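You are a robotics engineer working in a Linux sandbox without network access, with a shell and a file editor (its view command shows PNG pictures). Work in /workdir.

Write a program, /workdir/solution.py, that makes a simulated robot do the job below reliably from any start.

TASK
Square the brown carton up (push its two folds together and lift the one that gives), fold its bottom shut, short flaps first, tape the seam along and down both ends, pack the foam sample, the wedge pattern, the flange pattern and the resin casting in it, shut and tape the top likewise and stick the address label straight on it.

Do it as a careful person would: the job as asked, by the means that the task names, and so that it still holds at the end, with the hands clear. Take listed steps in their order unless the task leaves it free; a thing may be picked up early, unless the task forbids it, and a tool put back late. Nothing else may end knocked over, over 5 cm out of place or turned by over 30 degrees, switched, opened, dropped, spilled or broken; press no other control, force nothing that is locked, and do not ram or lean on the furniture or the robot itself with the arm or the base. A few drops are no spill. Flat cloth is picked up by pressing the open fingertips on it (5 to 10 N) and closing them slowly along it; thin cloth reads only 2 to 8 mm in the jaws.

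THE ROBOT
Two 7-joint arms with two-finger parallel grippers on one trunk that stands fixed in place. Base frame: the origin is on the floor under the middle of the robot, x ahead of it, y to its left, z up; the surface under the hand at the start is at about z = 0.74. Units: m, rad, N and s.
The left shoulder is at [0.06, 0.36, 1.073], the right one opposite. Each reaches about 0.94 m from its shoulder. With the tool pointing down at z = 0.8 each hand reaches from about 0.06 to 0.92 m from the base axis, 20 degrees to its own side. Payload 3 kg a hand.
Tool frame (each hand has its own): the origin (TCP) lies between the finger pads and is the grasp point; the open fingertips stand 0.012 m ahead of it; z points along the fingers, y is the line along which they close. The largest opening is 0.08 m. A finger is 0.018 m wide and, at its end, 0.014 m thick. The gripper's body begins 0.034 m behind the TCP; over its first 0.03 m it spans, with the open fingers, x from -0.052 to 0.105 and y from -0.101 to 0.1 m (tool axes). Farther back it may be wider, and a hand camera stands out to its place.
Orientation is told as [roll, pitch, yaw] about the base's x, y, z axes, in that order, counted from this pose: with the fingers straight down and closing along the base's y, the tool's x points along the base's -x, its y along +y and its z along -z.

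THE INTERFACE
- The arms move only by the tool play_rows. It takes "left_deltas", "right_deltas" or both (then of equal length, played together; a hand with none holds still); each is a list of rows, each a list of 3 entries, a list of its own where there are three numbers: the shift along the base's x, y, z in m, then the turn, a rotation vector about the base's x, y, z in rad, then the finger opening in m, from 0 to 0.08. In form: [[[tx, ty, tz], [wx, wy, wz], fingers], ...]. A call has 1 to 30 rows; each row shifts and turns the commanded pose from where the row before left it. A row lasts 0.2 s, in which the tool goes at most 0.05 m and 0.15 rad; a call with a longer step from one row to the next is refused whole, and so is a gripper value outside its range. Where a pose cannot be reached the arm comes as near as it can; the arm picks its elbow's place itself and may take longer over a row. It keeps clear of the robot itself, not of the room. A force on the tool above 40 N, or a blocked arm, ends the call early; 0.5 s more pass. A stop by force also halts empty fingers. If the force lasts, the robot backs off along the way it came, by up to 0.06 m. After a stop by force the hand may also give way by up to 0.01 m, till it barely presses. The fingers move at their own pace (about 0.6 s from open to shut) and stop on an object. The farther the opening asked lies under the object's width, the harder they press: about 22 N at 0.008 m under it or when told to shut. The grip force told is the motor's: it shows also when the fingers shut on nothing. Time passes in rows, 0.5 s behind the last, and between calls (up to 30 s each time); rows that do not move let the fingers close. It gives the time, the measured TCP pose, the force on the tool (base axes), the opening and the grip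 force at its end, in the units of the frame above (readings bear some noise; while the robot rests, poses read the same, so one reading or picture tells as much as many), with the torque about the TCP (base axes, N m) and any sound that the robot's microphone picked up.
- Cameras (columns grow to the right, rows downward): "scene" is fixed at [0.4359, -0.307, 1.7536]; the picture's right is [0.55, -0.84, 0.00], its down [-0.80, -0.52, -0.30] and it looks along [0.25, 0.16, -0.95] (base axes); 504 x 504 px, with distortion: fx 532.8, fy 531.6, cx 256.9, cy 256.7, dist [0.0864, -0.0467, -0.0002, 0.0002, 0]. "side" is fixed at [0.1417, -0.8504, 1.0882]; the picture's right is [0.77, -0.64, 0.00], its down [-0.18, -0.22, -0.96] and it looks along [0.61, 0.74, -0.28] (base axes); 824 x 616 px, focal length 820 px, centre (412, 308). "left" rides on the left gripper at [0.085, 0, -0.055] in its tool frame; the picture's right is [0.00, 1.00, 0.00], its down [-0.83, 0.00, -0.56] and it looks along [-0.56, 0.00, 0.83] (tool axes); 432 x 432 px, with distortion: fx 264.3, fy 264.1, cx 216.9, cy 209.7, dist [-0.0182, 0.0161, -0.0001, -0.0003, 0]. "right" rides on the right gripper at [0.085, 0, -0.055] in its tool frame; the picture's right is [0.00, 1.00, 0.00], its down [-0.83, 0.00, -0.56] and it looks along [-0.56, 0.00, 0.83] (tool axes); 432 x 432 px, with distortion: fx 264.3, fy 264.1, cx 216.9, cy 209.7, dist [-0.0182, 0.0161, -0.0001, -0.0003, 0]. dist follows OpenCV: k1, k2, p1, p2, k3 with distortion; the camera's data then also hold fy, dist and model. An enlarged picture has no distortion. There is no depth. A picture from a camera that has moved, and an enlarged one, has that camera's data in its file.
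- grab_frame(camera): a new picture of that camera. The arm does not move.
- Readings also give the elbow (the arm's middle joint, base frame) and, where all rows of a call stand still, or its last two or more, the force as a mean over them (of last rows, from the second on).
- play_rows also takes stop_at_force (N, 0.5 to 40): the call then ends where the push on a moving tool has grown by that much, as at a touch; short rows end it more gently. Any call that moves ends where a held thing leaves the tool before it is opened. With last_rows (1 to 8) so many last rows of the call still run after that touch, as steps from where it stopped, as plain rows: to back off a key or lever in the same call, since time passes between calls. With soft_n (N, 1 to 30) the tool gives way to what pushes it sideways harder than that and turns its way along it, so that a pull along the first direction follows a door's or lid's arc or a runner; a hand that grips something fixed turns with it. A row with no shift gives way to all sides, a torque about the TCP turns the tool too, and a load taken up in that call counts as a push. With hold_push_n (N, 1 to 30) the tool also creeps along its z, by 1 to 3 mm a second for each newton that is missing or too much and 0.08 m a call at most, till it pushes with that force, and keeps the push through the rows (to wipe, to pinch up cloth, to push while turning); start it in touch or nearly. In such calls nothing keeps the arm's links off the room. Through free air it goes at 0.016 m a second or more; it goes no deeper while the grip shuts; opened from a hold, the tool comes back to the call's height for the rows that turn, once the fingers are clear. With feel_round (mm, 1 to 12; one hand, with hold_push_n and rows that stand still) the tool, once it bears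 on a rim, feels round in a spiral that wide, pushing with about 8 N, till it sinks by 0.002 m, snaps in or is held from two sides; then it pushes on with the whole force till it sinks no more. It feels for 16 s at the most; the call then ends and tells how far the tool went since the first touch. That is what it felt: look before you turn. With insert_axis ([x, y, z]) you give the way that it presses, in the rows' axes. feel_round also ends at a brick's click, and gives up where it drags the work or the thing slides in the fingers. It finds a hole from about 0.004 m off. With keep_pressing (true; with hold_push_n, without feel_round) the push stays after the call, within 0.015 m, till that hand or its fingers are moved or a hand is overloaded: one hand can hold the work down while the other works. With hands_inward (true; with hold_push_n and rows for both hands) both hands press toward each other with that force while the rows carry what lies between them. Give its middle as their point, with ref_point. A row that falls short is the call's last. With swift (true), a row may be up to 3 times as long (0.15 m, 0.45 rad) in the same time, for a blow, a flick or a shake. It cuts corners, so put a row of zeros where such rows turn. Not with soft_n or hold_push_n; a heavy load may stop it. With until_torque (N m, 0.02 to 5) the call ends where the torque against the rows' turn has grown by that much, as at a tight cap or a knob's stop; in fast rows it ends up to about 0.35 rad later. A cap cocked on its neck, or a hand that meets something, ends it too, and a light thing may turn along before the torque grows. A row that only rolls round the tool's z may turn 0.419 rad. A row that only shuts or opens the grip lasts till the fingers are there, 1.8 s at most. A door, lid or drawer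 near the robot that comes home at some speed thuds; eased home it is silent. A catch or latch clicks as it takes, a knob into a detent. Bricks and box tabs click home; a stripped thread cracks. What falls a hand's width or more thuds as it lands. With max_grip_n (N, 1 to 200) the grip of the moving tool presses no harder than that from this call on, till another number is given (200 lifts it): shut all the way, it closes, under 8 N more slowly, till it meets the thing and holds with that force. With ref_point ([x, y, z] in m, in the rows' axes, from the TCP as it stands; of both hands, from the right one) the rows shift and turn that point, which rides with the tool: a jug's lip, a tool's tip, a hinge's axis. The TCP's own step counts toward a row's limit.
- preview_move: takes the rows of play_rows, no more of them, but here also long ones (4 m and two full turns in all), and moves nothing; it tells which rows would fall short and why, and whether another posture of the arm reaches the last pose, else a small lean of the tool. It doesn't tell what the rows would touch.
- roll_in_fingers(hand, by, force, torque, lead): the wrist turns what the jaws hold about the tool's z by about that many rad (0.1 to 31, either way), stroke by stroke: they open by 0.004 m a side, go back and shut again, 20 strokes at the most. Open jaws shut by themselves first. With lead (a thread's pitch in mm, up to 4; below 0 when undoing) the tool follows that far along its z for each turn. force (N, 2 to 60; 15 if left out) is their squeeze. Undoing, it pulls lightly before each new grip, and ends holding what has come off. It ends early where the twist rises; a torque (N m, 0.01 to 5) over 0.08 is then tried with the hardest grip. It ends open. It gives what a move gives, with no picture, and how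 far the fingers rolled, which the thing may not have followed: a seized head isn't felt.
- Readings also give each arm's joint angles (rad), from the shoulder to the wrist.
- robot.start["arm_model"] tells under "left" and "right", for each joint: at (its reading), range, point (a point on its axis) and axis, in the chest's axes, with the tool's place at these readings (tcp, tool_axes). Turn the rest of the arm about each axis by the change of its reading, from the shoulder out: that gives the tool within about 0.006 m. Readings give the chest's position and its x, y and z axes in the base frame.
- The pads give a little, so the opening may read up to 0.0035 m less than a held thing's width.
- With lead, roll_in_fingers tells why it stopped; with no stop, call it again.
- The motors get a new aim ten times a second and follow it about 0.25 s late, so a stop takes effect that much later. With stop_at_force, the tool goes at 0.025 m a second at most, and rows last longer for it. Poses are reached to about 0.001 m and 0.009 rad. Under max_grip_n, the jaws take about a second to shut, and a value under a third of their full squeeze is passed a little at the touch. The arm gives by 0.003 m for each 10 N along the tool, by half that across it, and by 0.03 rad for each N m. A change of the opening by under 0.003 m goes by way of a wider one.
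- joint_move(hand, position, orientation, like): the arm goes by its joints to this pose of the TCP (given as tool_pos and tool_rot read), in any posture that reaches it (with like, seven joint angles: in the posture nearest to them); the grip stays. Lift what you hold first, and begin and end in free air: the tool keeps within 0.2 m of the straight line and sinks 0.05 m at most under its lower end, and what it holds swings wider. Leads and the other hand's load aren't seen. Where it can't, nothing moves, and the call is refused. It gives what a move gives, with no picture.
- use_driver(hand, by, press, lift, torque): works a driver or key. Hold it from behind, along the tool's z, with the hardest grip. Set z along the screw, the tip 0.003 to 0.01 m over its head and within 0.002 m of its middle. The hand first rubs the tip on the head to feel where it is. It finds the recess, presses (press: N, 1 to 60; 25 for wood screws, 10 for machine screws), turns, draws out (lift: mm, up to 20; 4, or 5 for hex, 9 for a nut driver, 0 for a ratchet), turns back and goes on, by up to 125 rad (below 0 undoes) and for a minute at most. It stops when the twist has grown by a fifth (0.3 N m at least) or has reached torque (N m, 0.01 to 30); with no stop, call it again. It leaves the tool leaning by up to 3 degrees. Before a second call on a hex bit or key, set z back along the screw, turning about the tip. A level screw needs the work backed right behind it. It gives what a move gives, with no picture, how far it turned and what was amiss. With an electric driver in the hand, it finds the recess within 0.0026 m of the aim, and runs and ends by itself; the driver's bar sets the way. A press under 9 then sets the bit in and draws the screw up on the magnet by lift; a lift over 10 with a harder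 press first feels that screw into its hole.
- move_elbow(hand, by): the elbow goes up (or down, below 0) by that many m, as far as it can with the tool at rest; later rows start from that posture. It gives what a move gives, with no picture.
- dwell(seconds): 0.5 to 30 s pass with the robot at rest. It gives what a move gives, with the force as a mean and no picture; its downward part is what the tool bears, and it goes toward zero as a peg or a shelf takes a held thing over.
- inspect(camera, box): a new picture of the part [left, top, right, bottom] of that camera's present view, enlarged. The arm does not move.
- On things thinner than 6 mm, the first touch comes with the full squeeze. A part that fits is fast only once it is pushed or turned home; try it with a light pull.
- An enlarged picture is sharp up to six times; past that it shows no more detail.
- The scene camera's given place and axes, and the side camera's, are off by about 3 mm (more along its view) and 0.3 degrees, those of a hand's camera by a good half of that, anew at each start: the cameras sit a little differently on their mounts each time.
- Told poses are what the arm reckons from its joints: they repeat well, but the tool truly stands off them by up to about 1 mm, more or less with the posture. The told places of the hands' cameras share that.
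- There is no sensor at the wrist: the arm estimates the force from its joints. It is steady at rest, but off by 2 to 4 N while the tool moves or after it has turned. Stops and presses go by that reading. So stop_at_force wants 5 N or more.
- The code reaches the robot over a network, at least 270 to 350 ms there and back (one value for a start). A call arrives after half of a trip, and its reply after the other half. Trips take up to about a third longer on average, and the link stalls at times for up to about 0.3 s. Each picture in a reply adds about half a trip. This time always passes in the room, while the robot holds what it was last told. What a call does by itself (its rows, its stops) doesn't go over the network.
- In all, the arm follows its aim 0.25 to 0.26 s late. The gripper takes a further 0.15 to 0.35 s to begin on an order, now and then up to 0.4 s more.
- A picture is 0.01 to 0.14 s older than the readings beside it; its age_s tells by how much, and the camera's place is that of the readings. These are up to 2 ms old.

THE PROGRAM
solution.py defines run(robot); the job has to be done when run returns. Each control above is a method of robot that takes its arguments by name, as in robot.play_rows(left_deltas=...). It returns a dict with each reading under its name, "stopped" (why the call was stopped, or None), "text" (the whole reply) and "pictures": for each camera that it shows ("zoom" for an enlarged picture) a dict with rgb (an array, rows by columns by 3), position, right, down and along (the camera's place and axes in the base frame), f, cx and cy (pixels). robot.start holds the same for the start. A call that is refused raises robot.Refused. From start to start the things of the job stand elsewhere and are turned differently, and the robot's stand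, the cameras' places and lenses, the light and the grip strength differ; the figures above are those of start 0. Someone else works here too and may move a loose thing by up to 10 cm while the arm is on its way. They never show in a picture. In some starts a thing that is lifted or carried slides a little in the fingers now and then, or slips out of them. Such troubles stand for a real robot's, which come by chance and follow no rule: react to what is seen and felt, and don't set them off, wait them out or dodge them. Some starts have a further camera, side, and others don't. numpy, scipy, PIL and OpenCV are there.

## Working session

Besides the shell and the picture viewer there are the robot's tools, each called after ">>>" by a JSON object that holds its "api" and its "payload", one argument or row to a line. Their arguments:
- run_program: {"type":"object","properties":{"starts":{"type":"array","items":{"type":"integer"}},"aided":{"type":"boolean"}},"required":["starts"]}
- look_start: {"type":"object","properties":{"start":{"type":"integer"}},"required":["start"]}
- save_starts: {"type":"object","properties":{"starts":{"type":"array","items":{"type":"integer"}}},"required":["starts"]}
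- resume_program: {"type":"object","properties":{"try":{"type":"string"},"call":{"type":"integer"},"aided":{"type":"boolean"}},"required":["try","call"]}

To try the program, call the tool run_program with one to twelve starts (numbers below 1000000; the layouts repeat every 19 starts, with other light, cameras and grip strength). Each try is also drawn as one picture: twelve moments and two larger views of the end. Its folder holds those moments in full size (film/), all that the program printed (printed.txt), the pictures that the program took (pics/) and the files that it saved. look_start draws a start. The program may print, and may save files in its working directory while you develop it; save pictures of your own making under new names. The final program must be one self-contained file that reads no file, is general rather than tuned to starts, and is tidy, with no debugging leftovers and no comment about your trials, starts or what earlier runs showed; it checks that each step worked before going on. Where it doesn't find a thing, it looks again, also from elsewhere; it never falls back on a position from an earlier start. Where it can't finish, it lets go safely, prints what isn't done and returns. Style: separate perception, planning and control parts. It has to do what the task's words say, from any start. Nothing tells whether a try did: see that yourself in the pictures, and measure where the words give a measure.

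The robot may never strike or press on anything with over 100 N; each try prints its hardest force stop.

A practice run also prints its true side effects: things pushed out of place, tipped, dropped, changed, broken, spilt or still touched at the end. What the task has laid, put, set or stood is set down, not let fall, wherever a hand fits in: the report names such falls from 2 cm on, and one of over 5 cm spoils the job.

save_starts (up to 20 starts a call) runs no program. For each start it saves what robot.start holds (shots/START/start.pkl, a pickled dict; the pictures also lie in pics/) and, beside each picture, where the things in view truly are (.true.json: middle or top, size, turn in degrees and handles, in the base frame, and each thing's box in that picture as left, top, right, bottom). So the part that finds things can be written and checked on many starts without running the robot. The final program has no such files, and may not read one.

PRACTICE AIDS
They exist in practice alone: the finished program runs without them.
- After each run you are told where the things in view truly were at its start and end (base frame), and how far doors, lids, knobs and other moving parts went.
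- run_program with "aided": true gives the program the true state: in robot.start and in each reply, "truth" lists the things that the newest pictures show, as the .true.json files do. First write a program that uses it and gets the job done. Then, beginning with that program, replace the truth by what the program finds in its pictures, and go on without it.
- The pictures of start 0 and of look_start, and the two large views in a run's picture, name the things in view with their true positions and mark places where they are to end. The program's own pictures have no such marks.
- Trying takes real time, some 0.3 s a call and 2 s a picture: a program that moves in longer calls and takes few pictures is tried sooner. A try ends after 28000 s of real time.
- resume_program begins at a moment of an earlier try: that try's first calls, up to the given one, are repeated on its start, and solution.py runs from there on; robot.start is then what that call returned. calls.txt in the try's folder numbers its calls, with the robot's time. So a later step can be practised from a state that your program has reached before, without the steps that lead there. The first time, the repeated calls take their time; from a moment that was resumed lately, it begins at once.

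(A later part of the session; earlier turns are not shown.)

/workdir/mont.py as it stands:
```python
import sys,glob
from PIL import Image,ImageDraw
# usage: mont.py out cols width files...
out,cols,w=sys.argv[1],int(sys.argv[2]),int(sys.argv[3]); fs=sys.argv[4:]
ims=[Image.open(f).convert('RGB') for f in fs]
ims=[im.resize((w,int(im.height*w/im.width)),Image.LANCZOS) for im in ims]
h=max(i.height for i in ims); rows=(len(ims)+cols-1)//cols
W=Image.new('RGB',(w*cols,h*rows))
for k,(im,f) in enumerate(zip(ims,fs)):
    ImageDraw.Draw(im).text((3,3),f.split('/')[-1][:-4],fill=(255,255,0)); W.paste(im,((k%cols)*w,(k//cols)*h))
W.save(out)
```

View /workdir/v/m.png

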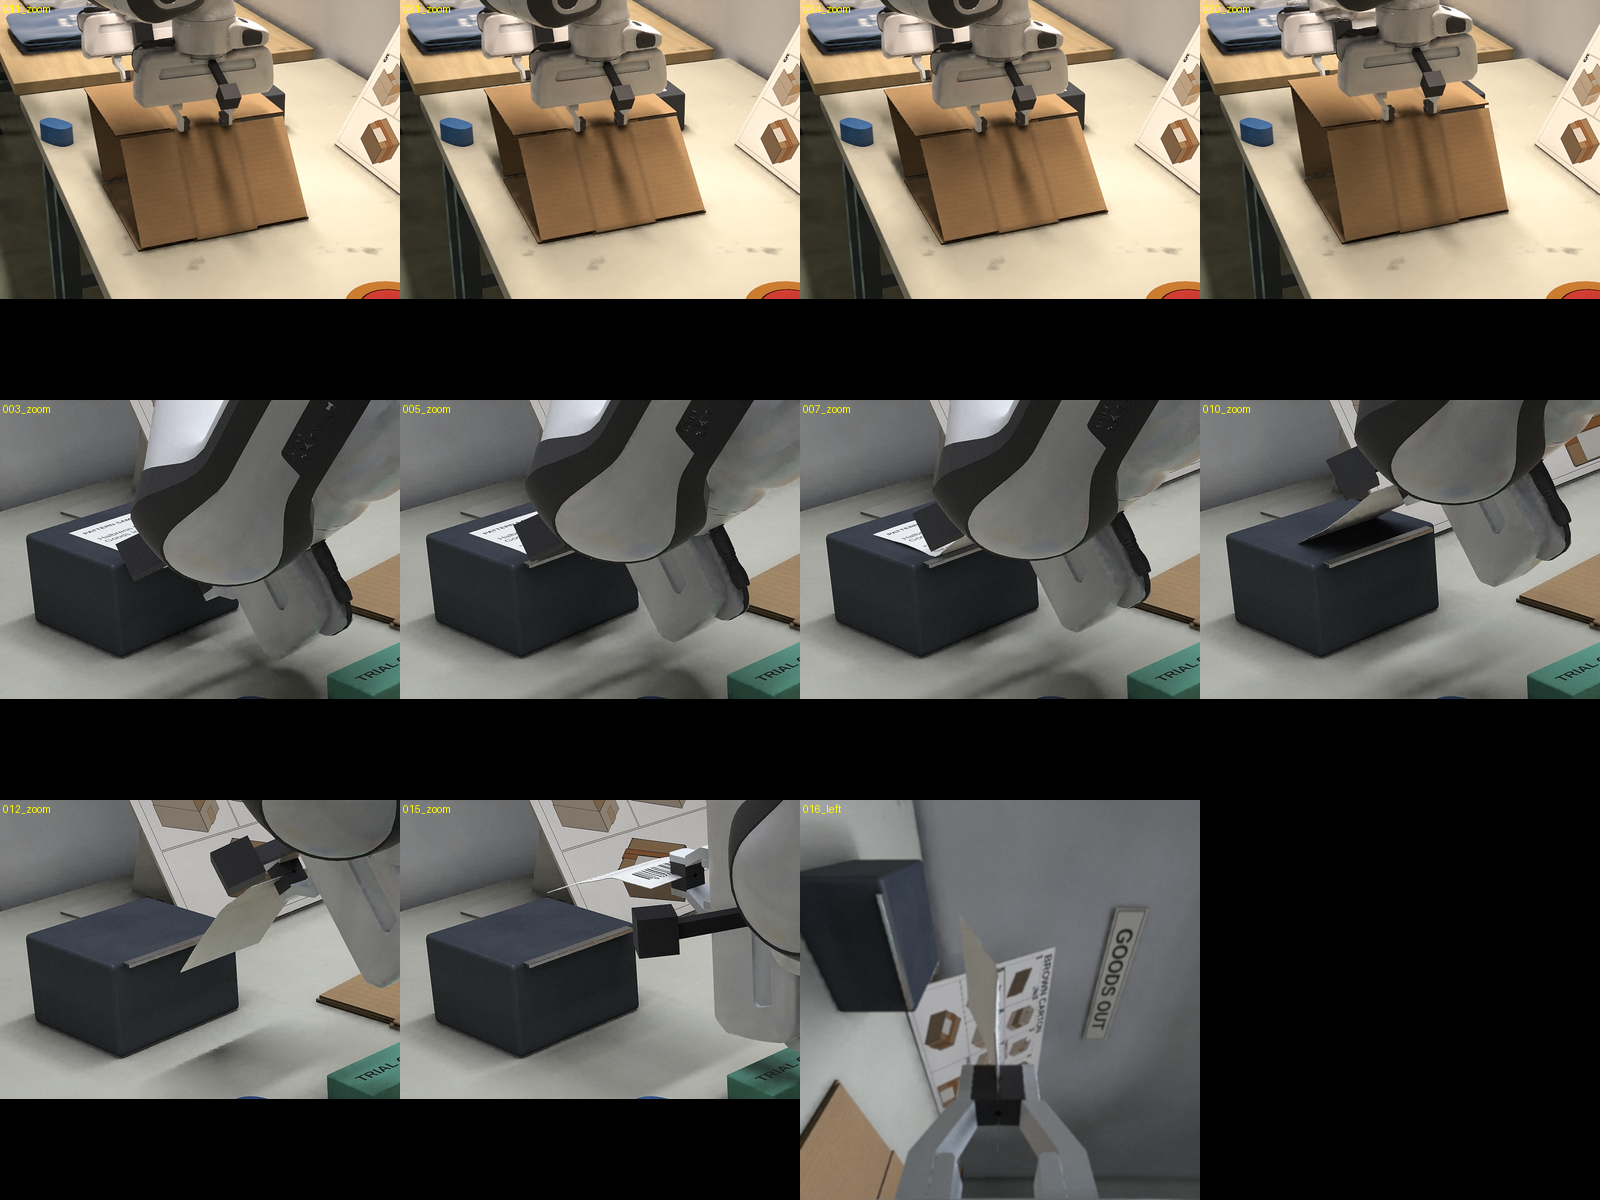

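```bash
cd /workdir && ls && cat dev/base.py
```

```text
__pycache__
dev
mk.sh
mont.py
pics
runs
shots
show.sh
solution.py
start0
tab.py
v
import numpy as np, time, json
from scipy.spatial.transform import Rotation as Rot, Slerp
np.set_printoptions(precision=4,suppress=True,linewidth=160)
DOWN=np.diag([-1.,1,-1])
def V(*a): return np.array(a,float)
def unit(v): v=np.asarray(v,float); return v/np.linalg.norm(v)
def rv(v): return Rot.from_rotvec(v).as_matrix()
def rz(a): return rv([0,0,a])
def ry(a): return rv([0,a,0])
def rx(a): return rv([a,0,0])
def logm(R): return Rot.from_matrix(R).as_rotvec()
rad=np.radians; deg=np.degrees
def frame(z,y=None,x=None):
    z=unit(z)
    if y is not None:
        y=unit(y-z*np.dot(y,z)); x=np.cross(y,z)
    else:
        x=unit(x-z*np.dot(x,z)); y=np.cross(z,x)
    return np.column_stack([x,y,z])
_LOG=[]
def log_(*a):
    with open('log.txt','a') as f: f.write(' '.join(str(x) for x in a)+'\n')
class Bot:
    def __init__(s,robot):
        s.robot=robot; s.r=robot.start; s.cmd={}; s.grip={}; s.truth={}
        for h in('left','right'):
            s.sync(h); w=s.r[h+'_gripper_width']; s.grip[h]=0.0 if s.r[h+'_grip_force']>3 else min(0.08,max(0,w))
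        s.take(s.r)
    def take(s,r):
        if 'left_tool_pos' in r: s.r=r
        for t in r.get('truth',[]) or []: s.truth[t['name']]=t
        s.last=r
        return r
    def pose(s,h):
        return np.array(s.r[h+'_tool_pos']), Rot.from_euler('xyz',s.r[h+'_tool_rot']).as_matrix()@DOWN
    def force(s,h): return np.array(s.r[h+'_ft_force'])
    def sync(s,h): s.cmd[h]=s.pose(h)
    def rows(s,h,way,step,turn):
        p,R=s.cmd[h]; g=s.grip[h]; out=[]
        for w in way:
            p2=p if w[0] is None else np.array(w[0],float); R2=R if len(w)<2 or w[1] is None else w[1]
            if len(w)>2 and w[2] is not None: g=w[2]
            dv=logm(R2@R.T); n=max(1,int(np.ceil(max(np.linalg.norm(p2-p)/step,np.linalg.norm(dv)/turn)-1e-6)))
            if len(w)>3: n=max(n,w[3])
            out+=[[((p2-p)/n).tolist(),(dv/n).tolist(),float(g)]]*n; p,R=p2,R2
        return out,(p,R),g
    def go(s,left=None,right=None,step=0.04,turn=0.14,log='',**kw):
        rows={};end={}
        for h,w in(('left',left),('right',right)):
            if w is not None: rows[h],end[h],s.grip[h]=s.rows(h,w,step,turn)
        n=max(map(len,rows.values()))
        for h in rows: rows[h]=rows[h]+[[[0,0,0],[0,0,0],s.grip[h]]]*(n-len(rows[h]))
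        for i in range(0,n,30):
            r=s.take(s.robot.play_rows(**{h+'_deltas':rows[h][i:i+30] for h in rows},**kw))
            if r['stopped']: break
        for h in rows:
            s.cmd[h]=end[h]; p,R=s.pose(h); e=p-end[h][0]; ea=np.linalg.norm(logm(R@end[h][1].T))
            f=lambda v,k=1,d=0:','.join(f'{x*k:.{d}f}' for x in v)
            log_(f"[{r['time']:.0f}] {log} {h[0]} p{f(p,1000)} e{f(e,1000,1)} a{ea*1000:.0f} F{f(s.force(h))} M{f(r[h+'_moment'],1,1)} w{r[h+'_gripper_width']*1000:.1f}", 'STOP '+r['stopped'][:70] if r['stopped'] else '')
            if r['stopped'] or kw.get('hold_push_n') or kw.get('soft_n'): s.sync(h)
        for l in r['text'].split('\n'):
            if not l.startswith(('time','left_','right_','chest','left joints','right joints','stopped','stops so')): log_('   >',l)
        return r
    def mv(s,h,p=None,R=None,g=None,n=1,**kw): return s.go(**{h:[(p,R,g,n)]},**kw)
    def pic(s,cam): return s.take(s.robot.grab_frame(camera=cam))['pictures'][cam]
    def zoom(s,cam,box): return s.take(s.robot.inspect(camera=cam,box=[int(b) for b in box]))['pictures']['zoom']
    def state(s,tag=''):
        o=[];fl={}
        for t in s.last.get('truth',[]):
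            n=t['name'].replace('brown carton','C')
            if 'now' in t: fl[''.join(w[0] for w in n.split()[1:3])]=f"{t['now']:.1f}".replace('.0','')
            elif n in('C','red tape gun') or 'tape' in n or (n=='address label' and 'L' in tag): o.append(f"{n[-3:]}:{t['centre']} y{t['yaw']:.0f} t{t['tilt']}")
        log_('   T',tag,' '.join(o),' '.join(f'{k}={fl[k]}' for k in sorted(fl,key=lambda k:k[::-1])))
CAMP=V(0.085,0,-0.055); CAMZ=unit(V(-0.56,0,0.83))
def look_pose(target,az,el,dist):
    """tool pose whose camera looks at target along azimuth az, elevation el (down)"""
    d=V(np.cos(az)*np.cos(el),np.sin(az)*np.cos(el),-np.sin(el))
    tilt=np.arcsin(0.5593)
    R=rz(az)@ry(-(np.pi/2-el-tilt))@DOWN
    return np.array(target)-d*dist-R@CAMP,R
def project(c,P):
    d=np.atleast_2d(P)-c['position']; x=d@c['right']/(d@c['along']); y=d@c['down']/(d@c['along'])
    if 'dist' in c:
        k1,k2,p1,p2,k3=c['dist']; r2=x*x+y*y; f=1+k1*r2+k2*r2*r2+k3*r2**3
        x,y=x*f+2*p1*x*y+p2*(r2+2*x*x), y*f+p1*(r2+2*y*y)+2*p2*x*y
    return np.stack([c['cx']+c['f']*x,c['cy']+c.get('fy',c['f'])*y],-1)
def rays(c,uv):
    uv=np.atleast_2d(uv).astype(float); xd=(uv[:,0]-c['cx'])/c['f']; yd=(uv[:,1]-c['cy'])/c.get('fy',c['f']); x,y=xd,yd
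    if 'dist' in c:
        k1,k2,p1,p2,k3=c['dist']
        for _ in range(8):
            r2=x*x+y*y; f=1+k1*r2+k2*r2*r2+k3*r2**3
            x,y=(xd-2*p1*x*y-p2*(r2+2*x*x))/f,(yd-p1*(r2+2*y*y)-2*p2*x*y)/f
    return np.outer(x,c['right'])+np.outer(y,c['down'])+np.array(c['along'])
def on_z(c,uv,z):
    d=rays(c,uv); return np.array(c['position'])+d*((z-c['position'][2])/d[:,2])[:,None]
def _rod(a,t):
    K=np.array([[0,-a[2],a[1]],[a[2],0,-a[0]],[-a[1],a[0],0]]); return np.eye(3)+np.sin(t)*K+(1-np.cos(t))*K@K
class Kin:
    def __init__(s,m):
        s.at=np.array(m['at']); s.lo,s.hi=np.array(m['range']).T; s.pt=np.array(m['point'])+[0,0,1.0731]
        s.ax=np.array([unit(a) for a in m['axis']]); s.tcp=np.array(m['tcp'])+[0,0,1.0731]; s.R0=np.array(m['tool_axes']).T
    def fk(s,q):
        R=np.eye(3); t=np.zeros(3); P=[];A=[]
        for i in range(7):
            P.append(R@s.pt[i]+t); A.append(R@s.ax[i]); Ri=_rod(s.ax[i],q[i]-s.at[i])
            t=t+R@(s.pt[i]-Ri@s.pt[i]); R=R@Ri
        return R@s.tcp+t,R@s.R0,np.array(P),np.array(A)
    def ik(s,p,R,q,it=60,pull=0.05):
        q=np.array(q,float); mid=(s.lo+s.hi)/2; half=(s.hi-s.lo)/2
        for k in range(it):
            p0,R0,P,A=s.fk(q); e=np.r_[p-p0,0.3*logm(R@R0.T)]
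            if np.linalg.norm(e)<2e-4 and k>2: break
            J=np.vstack([np.cross(A,p0-P).T,0.3*A.T]); x=(q-mid)/half
            Wi=np.ones(7)
            for _ in range(3):
                Jp=(J*Wi).T@np.linalg.inv((J*Wi)@J.T+4e-4*np.eye(6)); dq=Jp@e-(np.eye(7)-Jp@J)@(Wi*pull*x**5)
                bad=((q+dq>s.hi)|(q+dq<s.lo))&(Wi>0)
                if not bad.any(): break
                Wi[bad]=0
            q=np.clip(q+dq*min(1,0.25/np.abs(dq).max()),s.lo,s.hi)
        p0,R0,P,A=s.fk(q)
        return q,np.linalg.norm(p-p0),np.linalg.norm(logm(R@R0.T))
    def path(s,q,way,n=12):
        p,R=s.fk(q)[:2]; out=[]
        for p2,R2 in way:
            dv=logm(R2@R.T); worst=0
            for k in range(1,n+1):
                q,e,a=s.ik(p+(p2-p)*k/n,rv(dv*k/n)@R,q,it=20); worst=max(worst,e+0.3*a)
            out.append((q,worst)); p,R=p2,R2
        return out
def zoom_at(b,cam,P,half):
    c=b.robot.start['pictures'].get(cam) if cam in('side','scene') else None
    if c is None: c=CAMS[cam]
    u,v=project(c,P)[0]; d=(P-c['position'])@c['along']; r=half*c['f']/d; h,w=c['rgb'].shape[:2]
    r=min(r,w/2); rv_=r*h/w; u=np.clip(u,r,w-r); v=np.clip(v,rv_,h-rv_)
    return b.zoom(cam,[u-r,v-rv_,u+r,v+rv_])
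CAMS={}
```

```bash
cd /workdir && cat dev/e3.py && cat dev/e2.py && cat dev/tools.py && cat show.sh mk.sh && ls runs* tries* 2>/dev/null | head -50
```

```text
Z=V(0,0,1)
def square(b):
    C=b.truth['brown carton']; c=V(*C['centre'][:2],0.74); y=rad(C['yaw']); a=V(np.cos(y),np.sin(y),0)
    def L(tl,sq,h=None):
        R=frame(-Z*np.cos(rad(tl))+a*np.sin(rad(tl)),x=-a)
        h=0.0005+0.018*np.sin(rad(tl)) if h is None else h
        return c+a*(sq-0.11)+Z*h-R@V(-0.009,0,0.012),R
    RR=frame(-Z,x=a)
    def Rr(th,sq,dz=0):
        e=V(np.cos(rad(th)),np.sin(rad(th)))
        return c+a*(0.11+(0.16-sq)*e[0])+Z*(0.004+dz+(0.16-sq)*e[1])-RR@V(-0.009,0,0.012),RR
    pL,RL=L(5,-0.008); pR=Rr(2,-0.008)[0]
    b.go(left=[(pL+Z*0.1,RL,0.05),(pL+Z*0.02,),(pL,None,None,3)],right=[(pR+Z*0.1,RR,0.05),(pR+Z*0.02,),(pR,None,None,3)])
    b.go(left=[L(5,0)+(None,2),L(5,0.009)+(None,3)],right=[Rr(2,0)+(None,2),Rr(2,0.009)+(None,3)])
    sq=lambda t:np.interp(t,[10,30,70,90],[0.009,0.004,0.002,0.002])
    sl=lambda t:np.interp(t,[10,30,50,70],[0.009,0.004,0.002,-0.002])
    def sweep(T):
        b.go(right=[Rr(t,sq(t)) for t in T],left=[L(np.interp(t,[25,55],[5,25]),sl(t)) for t in T]); b.state(str(T[-1]))
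    sweep([3,4,6,8,11,14,17,20]+list(range(24,73,4)))
    dn=lambda t:np.interp(t,[72,88,130,150],[0.002,0.005,0.003,0.001])
    b.go(right=[Rr(t,dn(t)) for t in range(76,93,4)]); b.state('92')
    b.mv('left',b.cmd['left'][0]-a*0.02);b.state('left back'); b.mv('left',b.cmd['left'][0]-a*0.15+Z*0.1); b.state('left gone')
    t0=92
    for T in(124,148,164):
        b.go(right=[Rr(t,dn(t)) for t in range(t0+4,T+1,4)]); b.state(str(T)); zoom_at(b,'side',c+Z*0.08,0.3)
        for t in(108,100,92,84,76):
            b.go(right=[Rr(x,0.0035) for x in np.arange(T if t==108 else t+8,t-1,-4)]+[(None,None,None,2)]); b.state(str(t)); t0=t
            if b.truth['brown carton left wall']['now']>t+5: break
    b.mv('right',b.cmd['right'][0]+a*0.03+Z*0.03); b.state('free'); b.robot.dwell(seconds=5); zoom_at(b,'side',c+Z*0.08,0.3); b.state('later')
def label(b):
    Lb=b.truth['address label']; c=V(*Lb['centre']); y=rad(Lb['yaw']+90); f=V(np.cos(y),np.sin(y),0)
    tl=rad(36); z=f*np.cos(tl)-Z*np.sin(tl); R=frame(z,x=np.cross(Z,f))
    p=c-f*0.052
    b.go(left=[(p-f*0.03+Z*0.1,R,0.04),(p-f*0.03+Z*0.012,),(p,None,None,6)],right=[(V(0.45,-0.55,1.0),)]); 
    zoom_at(b,'side',c-f*0.05,0.15)
    b.mv('left',g=0,n=4); zoom_at(b,'side',c-f*0.05,0.15); b.state('L')
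    b.mv('left',p+Z*0.02,step=0.005); zoom_at(b,'side',c-f*0.05,0.15); b.state('L')
    b.mv('left',p+Z*0.06-f*0.02,step=0.008); zoom_at(b,'side',c-f*0.05,0.15); b.state('L')
    b.mv('left',p+Z*0.08-f*0.1,step=0.015); zoom_at(b,'side',c-f*0.05,0.15); b.state('L')
    R0=frame(f,x=np.cross(Z,f))
    b.mv('left',p+Z*0.08-f*0.1,R0); zoom_at(b,'side',c-f*0.05,0.15); b.state('L'); b.pic('left')
    log_(b.truth['address label'])
def run(robot):
    t0=time.time(); b=Bot(robot); x=b.truth['brown carton']['centre'][0]
    (square if x>0.648 else label)(b)
    log_('wall',time.time()-t0)
Z=V(0,0,1)
def gun_pose(roller,phi,tilt,ug=0.057,slip=0):
    t=V(np.cos(phi),np.sin(phi),0); fwd=np.cross(t,Z)
    al=rad(40)-tilt
    u=-Z*np.cos(al)+fwd*np.sin(al); v=np.cross(-t,u)
    R=np.column_stack([-u,v,t])@ry(slip); return roller-u*(0.2355-ug)+v*0.034,R
def slip_of(b):
    G=b.truth['red tape gun']; R=b.pose('right')[1]; d=R.T@(V(*G['centre'])-V(*G['handles'][0]))
    s=np.arctan2(d[2],-d[0]); log_('slip',deg(s),d,R.T@(V(*G['handles'][0])-b.pose('right')[0])); return s
def square(b):
    for tlL,hL,tlR,hR in[(0,0.001,0,0.002),(5,0.002,0,0.0095),(10,0.0037,20,0.009),(10,0.0037,0,0.002)]:
        C=b.truth['brown carton']; c=V(*C['centre'][:2],0.74); y=rad(C['yaw']); a=V(np.cos(y),np.sin(y),0)
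        log_('== trial',tlL,hL,tlR,hR)
        RL=frame(-Z*np.cos(rad(tlL))+a*np.sin(rad(tlL)),x=-a); RR=frame(-Z*np.cos(rad(tlR))-a*np.sin(rad(tlR)),x=a)
        pL=c-a*0.11+Z*hL-RL@V(-0.009,0,0.012)
        pR=c+a*0.27+Z*hR-RR@V(-0.009,0,0.012)
        b.go(left=[(pL-a*0.008+Z*0.03,RL,0.05),(pL-a*0.008,None,None,4),(pL,None,None,2)],right=[(pR+a*0.008+Z*0.03,RR,0.05),(pR+a*0.008,None,None,4),(pR,None,None,2)])
        for sq,up in[(3,0),(6,0),(9,0),(9,3),(9.5,8),(10,16)]:
            r=b.go(left=[(pL+a*sq/1000,None,None,3)],right=[(pR-a*sq/1000+Z*up/1000,None,None,3)]); b.state(f'{sq} {up}')
            if r['stopped']: break
        b.zoom('side',[250,280,600,540])
        if b.truth['brown carton left wall']['now']>6: return
        b.go(left=[(b.cmd['left'][0]-a*0.017,),(pL-a*0.008+Z*0.03,)],right=[(b.cmd['right'][0]+a*0.017,),(pR+a*0.008+Z*0.03,)])
def gun(b):
    b.mv('right',V(0.55,-0.5,1.0)); G=b.truth['red tape gun']
    y=rad(G['yaw']); u=V(np.cos(y),np.sin(y),0)
    H=V(*G['handles'][0])+u*0.058; R=rz(y)@DOWN
    b.go(right=[(H+Z*0.1,R,0.045),(H+Z*0.03,R),(H,R,None,3),(H,R,0.0,4)])
    C=b.truth['brown carton']; c=V(*C['centre'][:2],0.74)
    S=V(0.72,-0.50,0.7645)
    RL=frame(V(0.2,-0.3,-0.9),x=V(-1,0,0)); pL=c+V(-0.02,0.08,0.021)
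    b.go(right=[(H+Z*0.03,None,None,4),(V(0.66,-0.5,0.99),rz(rad(-90))@DOWN,None,14)],left=[(pL+Z*0.04,RL,0.0),(pL,None,None,8)]); slip_of(b)
    p,R=gun_pose(S+Z*0.05,rad(17),rad(53))
    way=[]
    for s in np.linspace(0,1,10)[1:]:
        way.append((V(0.66,-0.5,0.99)*(1-s)+p*s,rz(rad(-77-86*s))@ry(rad(90*s))@rz(rad(-13))@DOWN))
    way[-1]=(p,R)
    b.go(right=way); sl=slip_of(b); b.state()
    for tilt in(30,55,77,10):
        sl=slip_of(b)
        p,R=gun_pose(S,rad(17),rad(tilt),0.058,sl); pull=-np.cross(V(np.cos(rad(17)),np.sin(rad(17)),0),Z)
        b.go(right=[(p+Z*0.015,R),(p-Z*0.003,None,None,5)]); b.state(str(tilt))
        b.mv('right',p-Z*0.003+pull*0.05,step=0.008); b.zoom('side',[500,330,824,570])
        if np.linalg.norm(b.force('right')[:2])>5.5: log_('pull?')
        b.mv('right',p+pull*0.05+Z*0.03,step=0.008); b.zoom('side',[500,330,824,570])
def run(robot):
    t0=time.time(); b=Bot(robot); x=b.truth['brown carton']['centre'][0]
    (square if x<0.67 else gun)(b)
    log_('wall',time.time()-t0)
import sys,json,cv2,numpy as np
sys.path.insert(0,'/workdir/dev')
from base import *
from PIL import Image
def load(f):
    f=f[:-4] if f.endswith('.png') else f
    c=json.load(open(f+'.json'))
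    for k in('position','right','down','along','dist'):
        if k in c: c[k]=np.array(c[k],float)
    c['rgb']=np.array(Image.open(f+'.png').convert('RGB')); return c
def ortho(c,o,ex,ey,xr,yr,res,grid=0.01):
    xs=np.arange(xr[0],xr[1],res); ys=np.arange(yr[1],yr[0],-res)
    X,Y=np.meshgrid(xs,ys); P=o+X[...,None]*ex+Y[...,None]*ey
    uv=project(c,P.reshape(-1,3)).reshape(*X.shape,2).astype(np.float32)
    im=cv2.remap(c['rgb'],uv[...,0]-0.5,uv[...,1]-0.5,cv2.INTER_CUBIC).copy()
    if grid:
        ov=im.copy()
        for k in range(int(np.ceil(xr[0]/grid)),int(xr[1]/grid)+1):
            x=int(round((k*grid-xr[0])/res)); cv2.line(ov,(x,0),(x,im.shape[0]),(0,255,255) if k%5 else (255,255,0),1)
            if k%5==0: cv2.putText(im,f'{k*grid*1000:.0f}',(x+2,12),0,0.4,(255,255,0))
        for k in range(int(np.ceil(yr[0]/grid)),int(yr[1]/grid)+1):
            y=int(round((yr[1]-k*grid)/res)); cv2.line(ov,(0,y),(im.shape[1],y),(0,255,255) if k%5 else (255,255,0),1)
            if k%5==0: cv2.putText(im,f'{k*grid*1000:.0f}',(2,y-2),0,0.4,(255,255,0))
        im=cv2.addWeighted(im,0.8,ov,0.2,0)
    return im
def save(im,f='v/m.png'): Image.fromarray(im).save('/workdir/'+f)
import pickle
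def start(i): return pickle.load(open(f'/workdir/shots/{i}/start.pkl','rb'))
_S=start(0); KIN={h:Kin(_S['arm_model'][h]) for h in('left','right')}
def chk(h,way,q=None):
    k=KIN[h]; r=k.path(k.at if q is None else q,way)
    for (q,w),(p,R) in zip(r,way):
        P=k.fk(q)[2]; print(h,p,'q',np.round(q,2),'err %.3f'%w,'elbow',np.round(P[3],2),'wrist',np.round(P[4],2))
    return q
#!/bin/bash
# show.sh nruns pattern cols width
cd /workdir; date +%T; ds=$(ls -d runs/* | tail -${1:-1}); for d in $ds; do echo $d; [ -f $d/log.txt ] && cut -c1-200 $d/log.txt; done
python3 mont.py v/m.png ${3:-4} ${4:-400} $(for x in $ds; do ls $x/pics/*.png | grep -v 000_ | grep -E "${2:-side}"; done)
#!/bin/bash
cat dev/base.py "$@" > solution.py && python3 -m py_compile solution.py
runs:
002_start0
003_start0
004_start0
005_start3
005_start7
006_start0
006_start3
007_start0
007_start3
008_start0
008_start3
009_start3
009_start4
```

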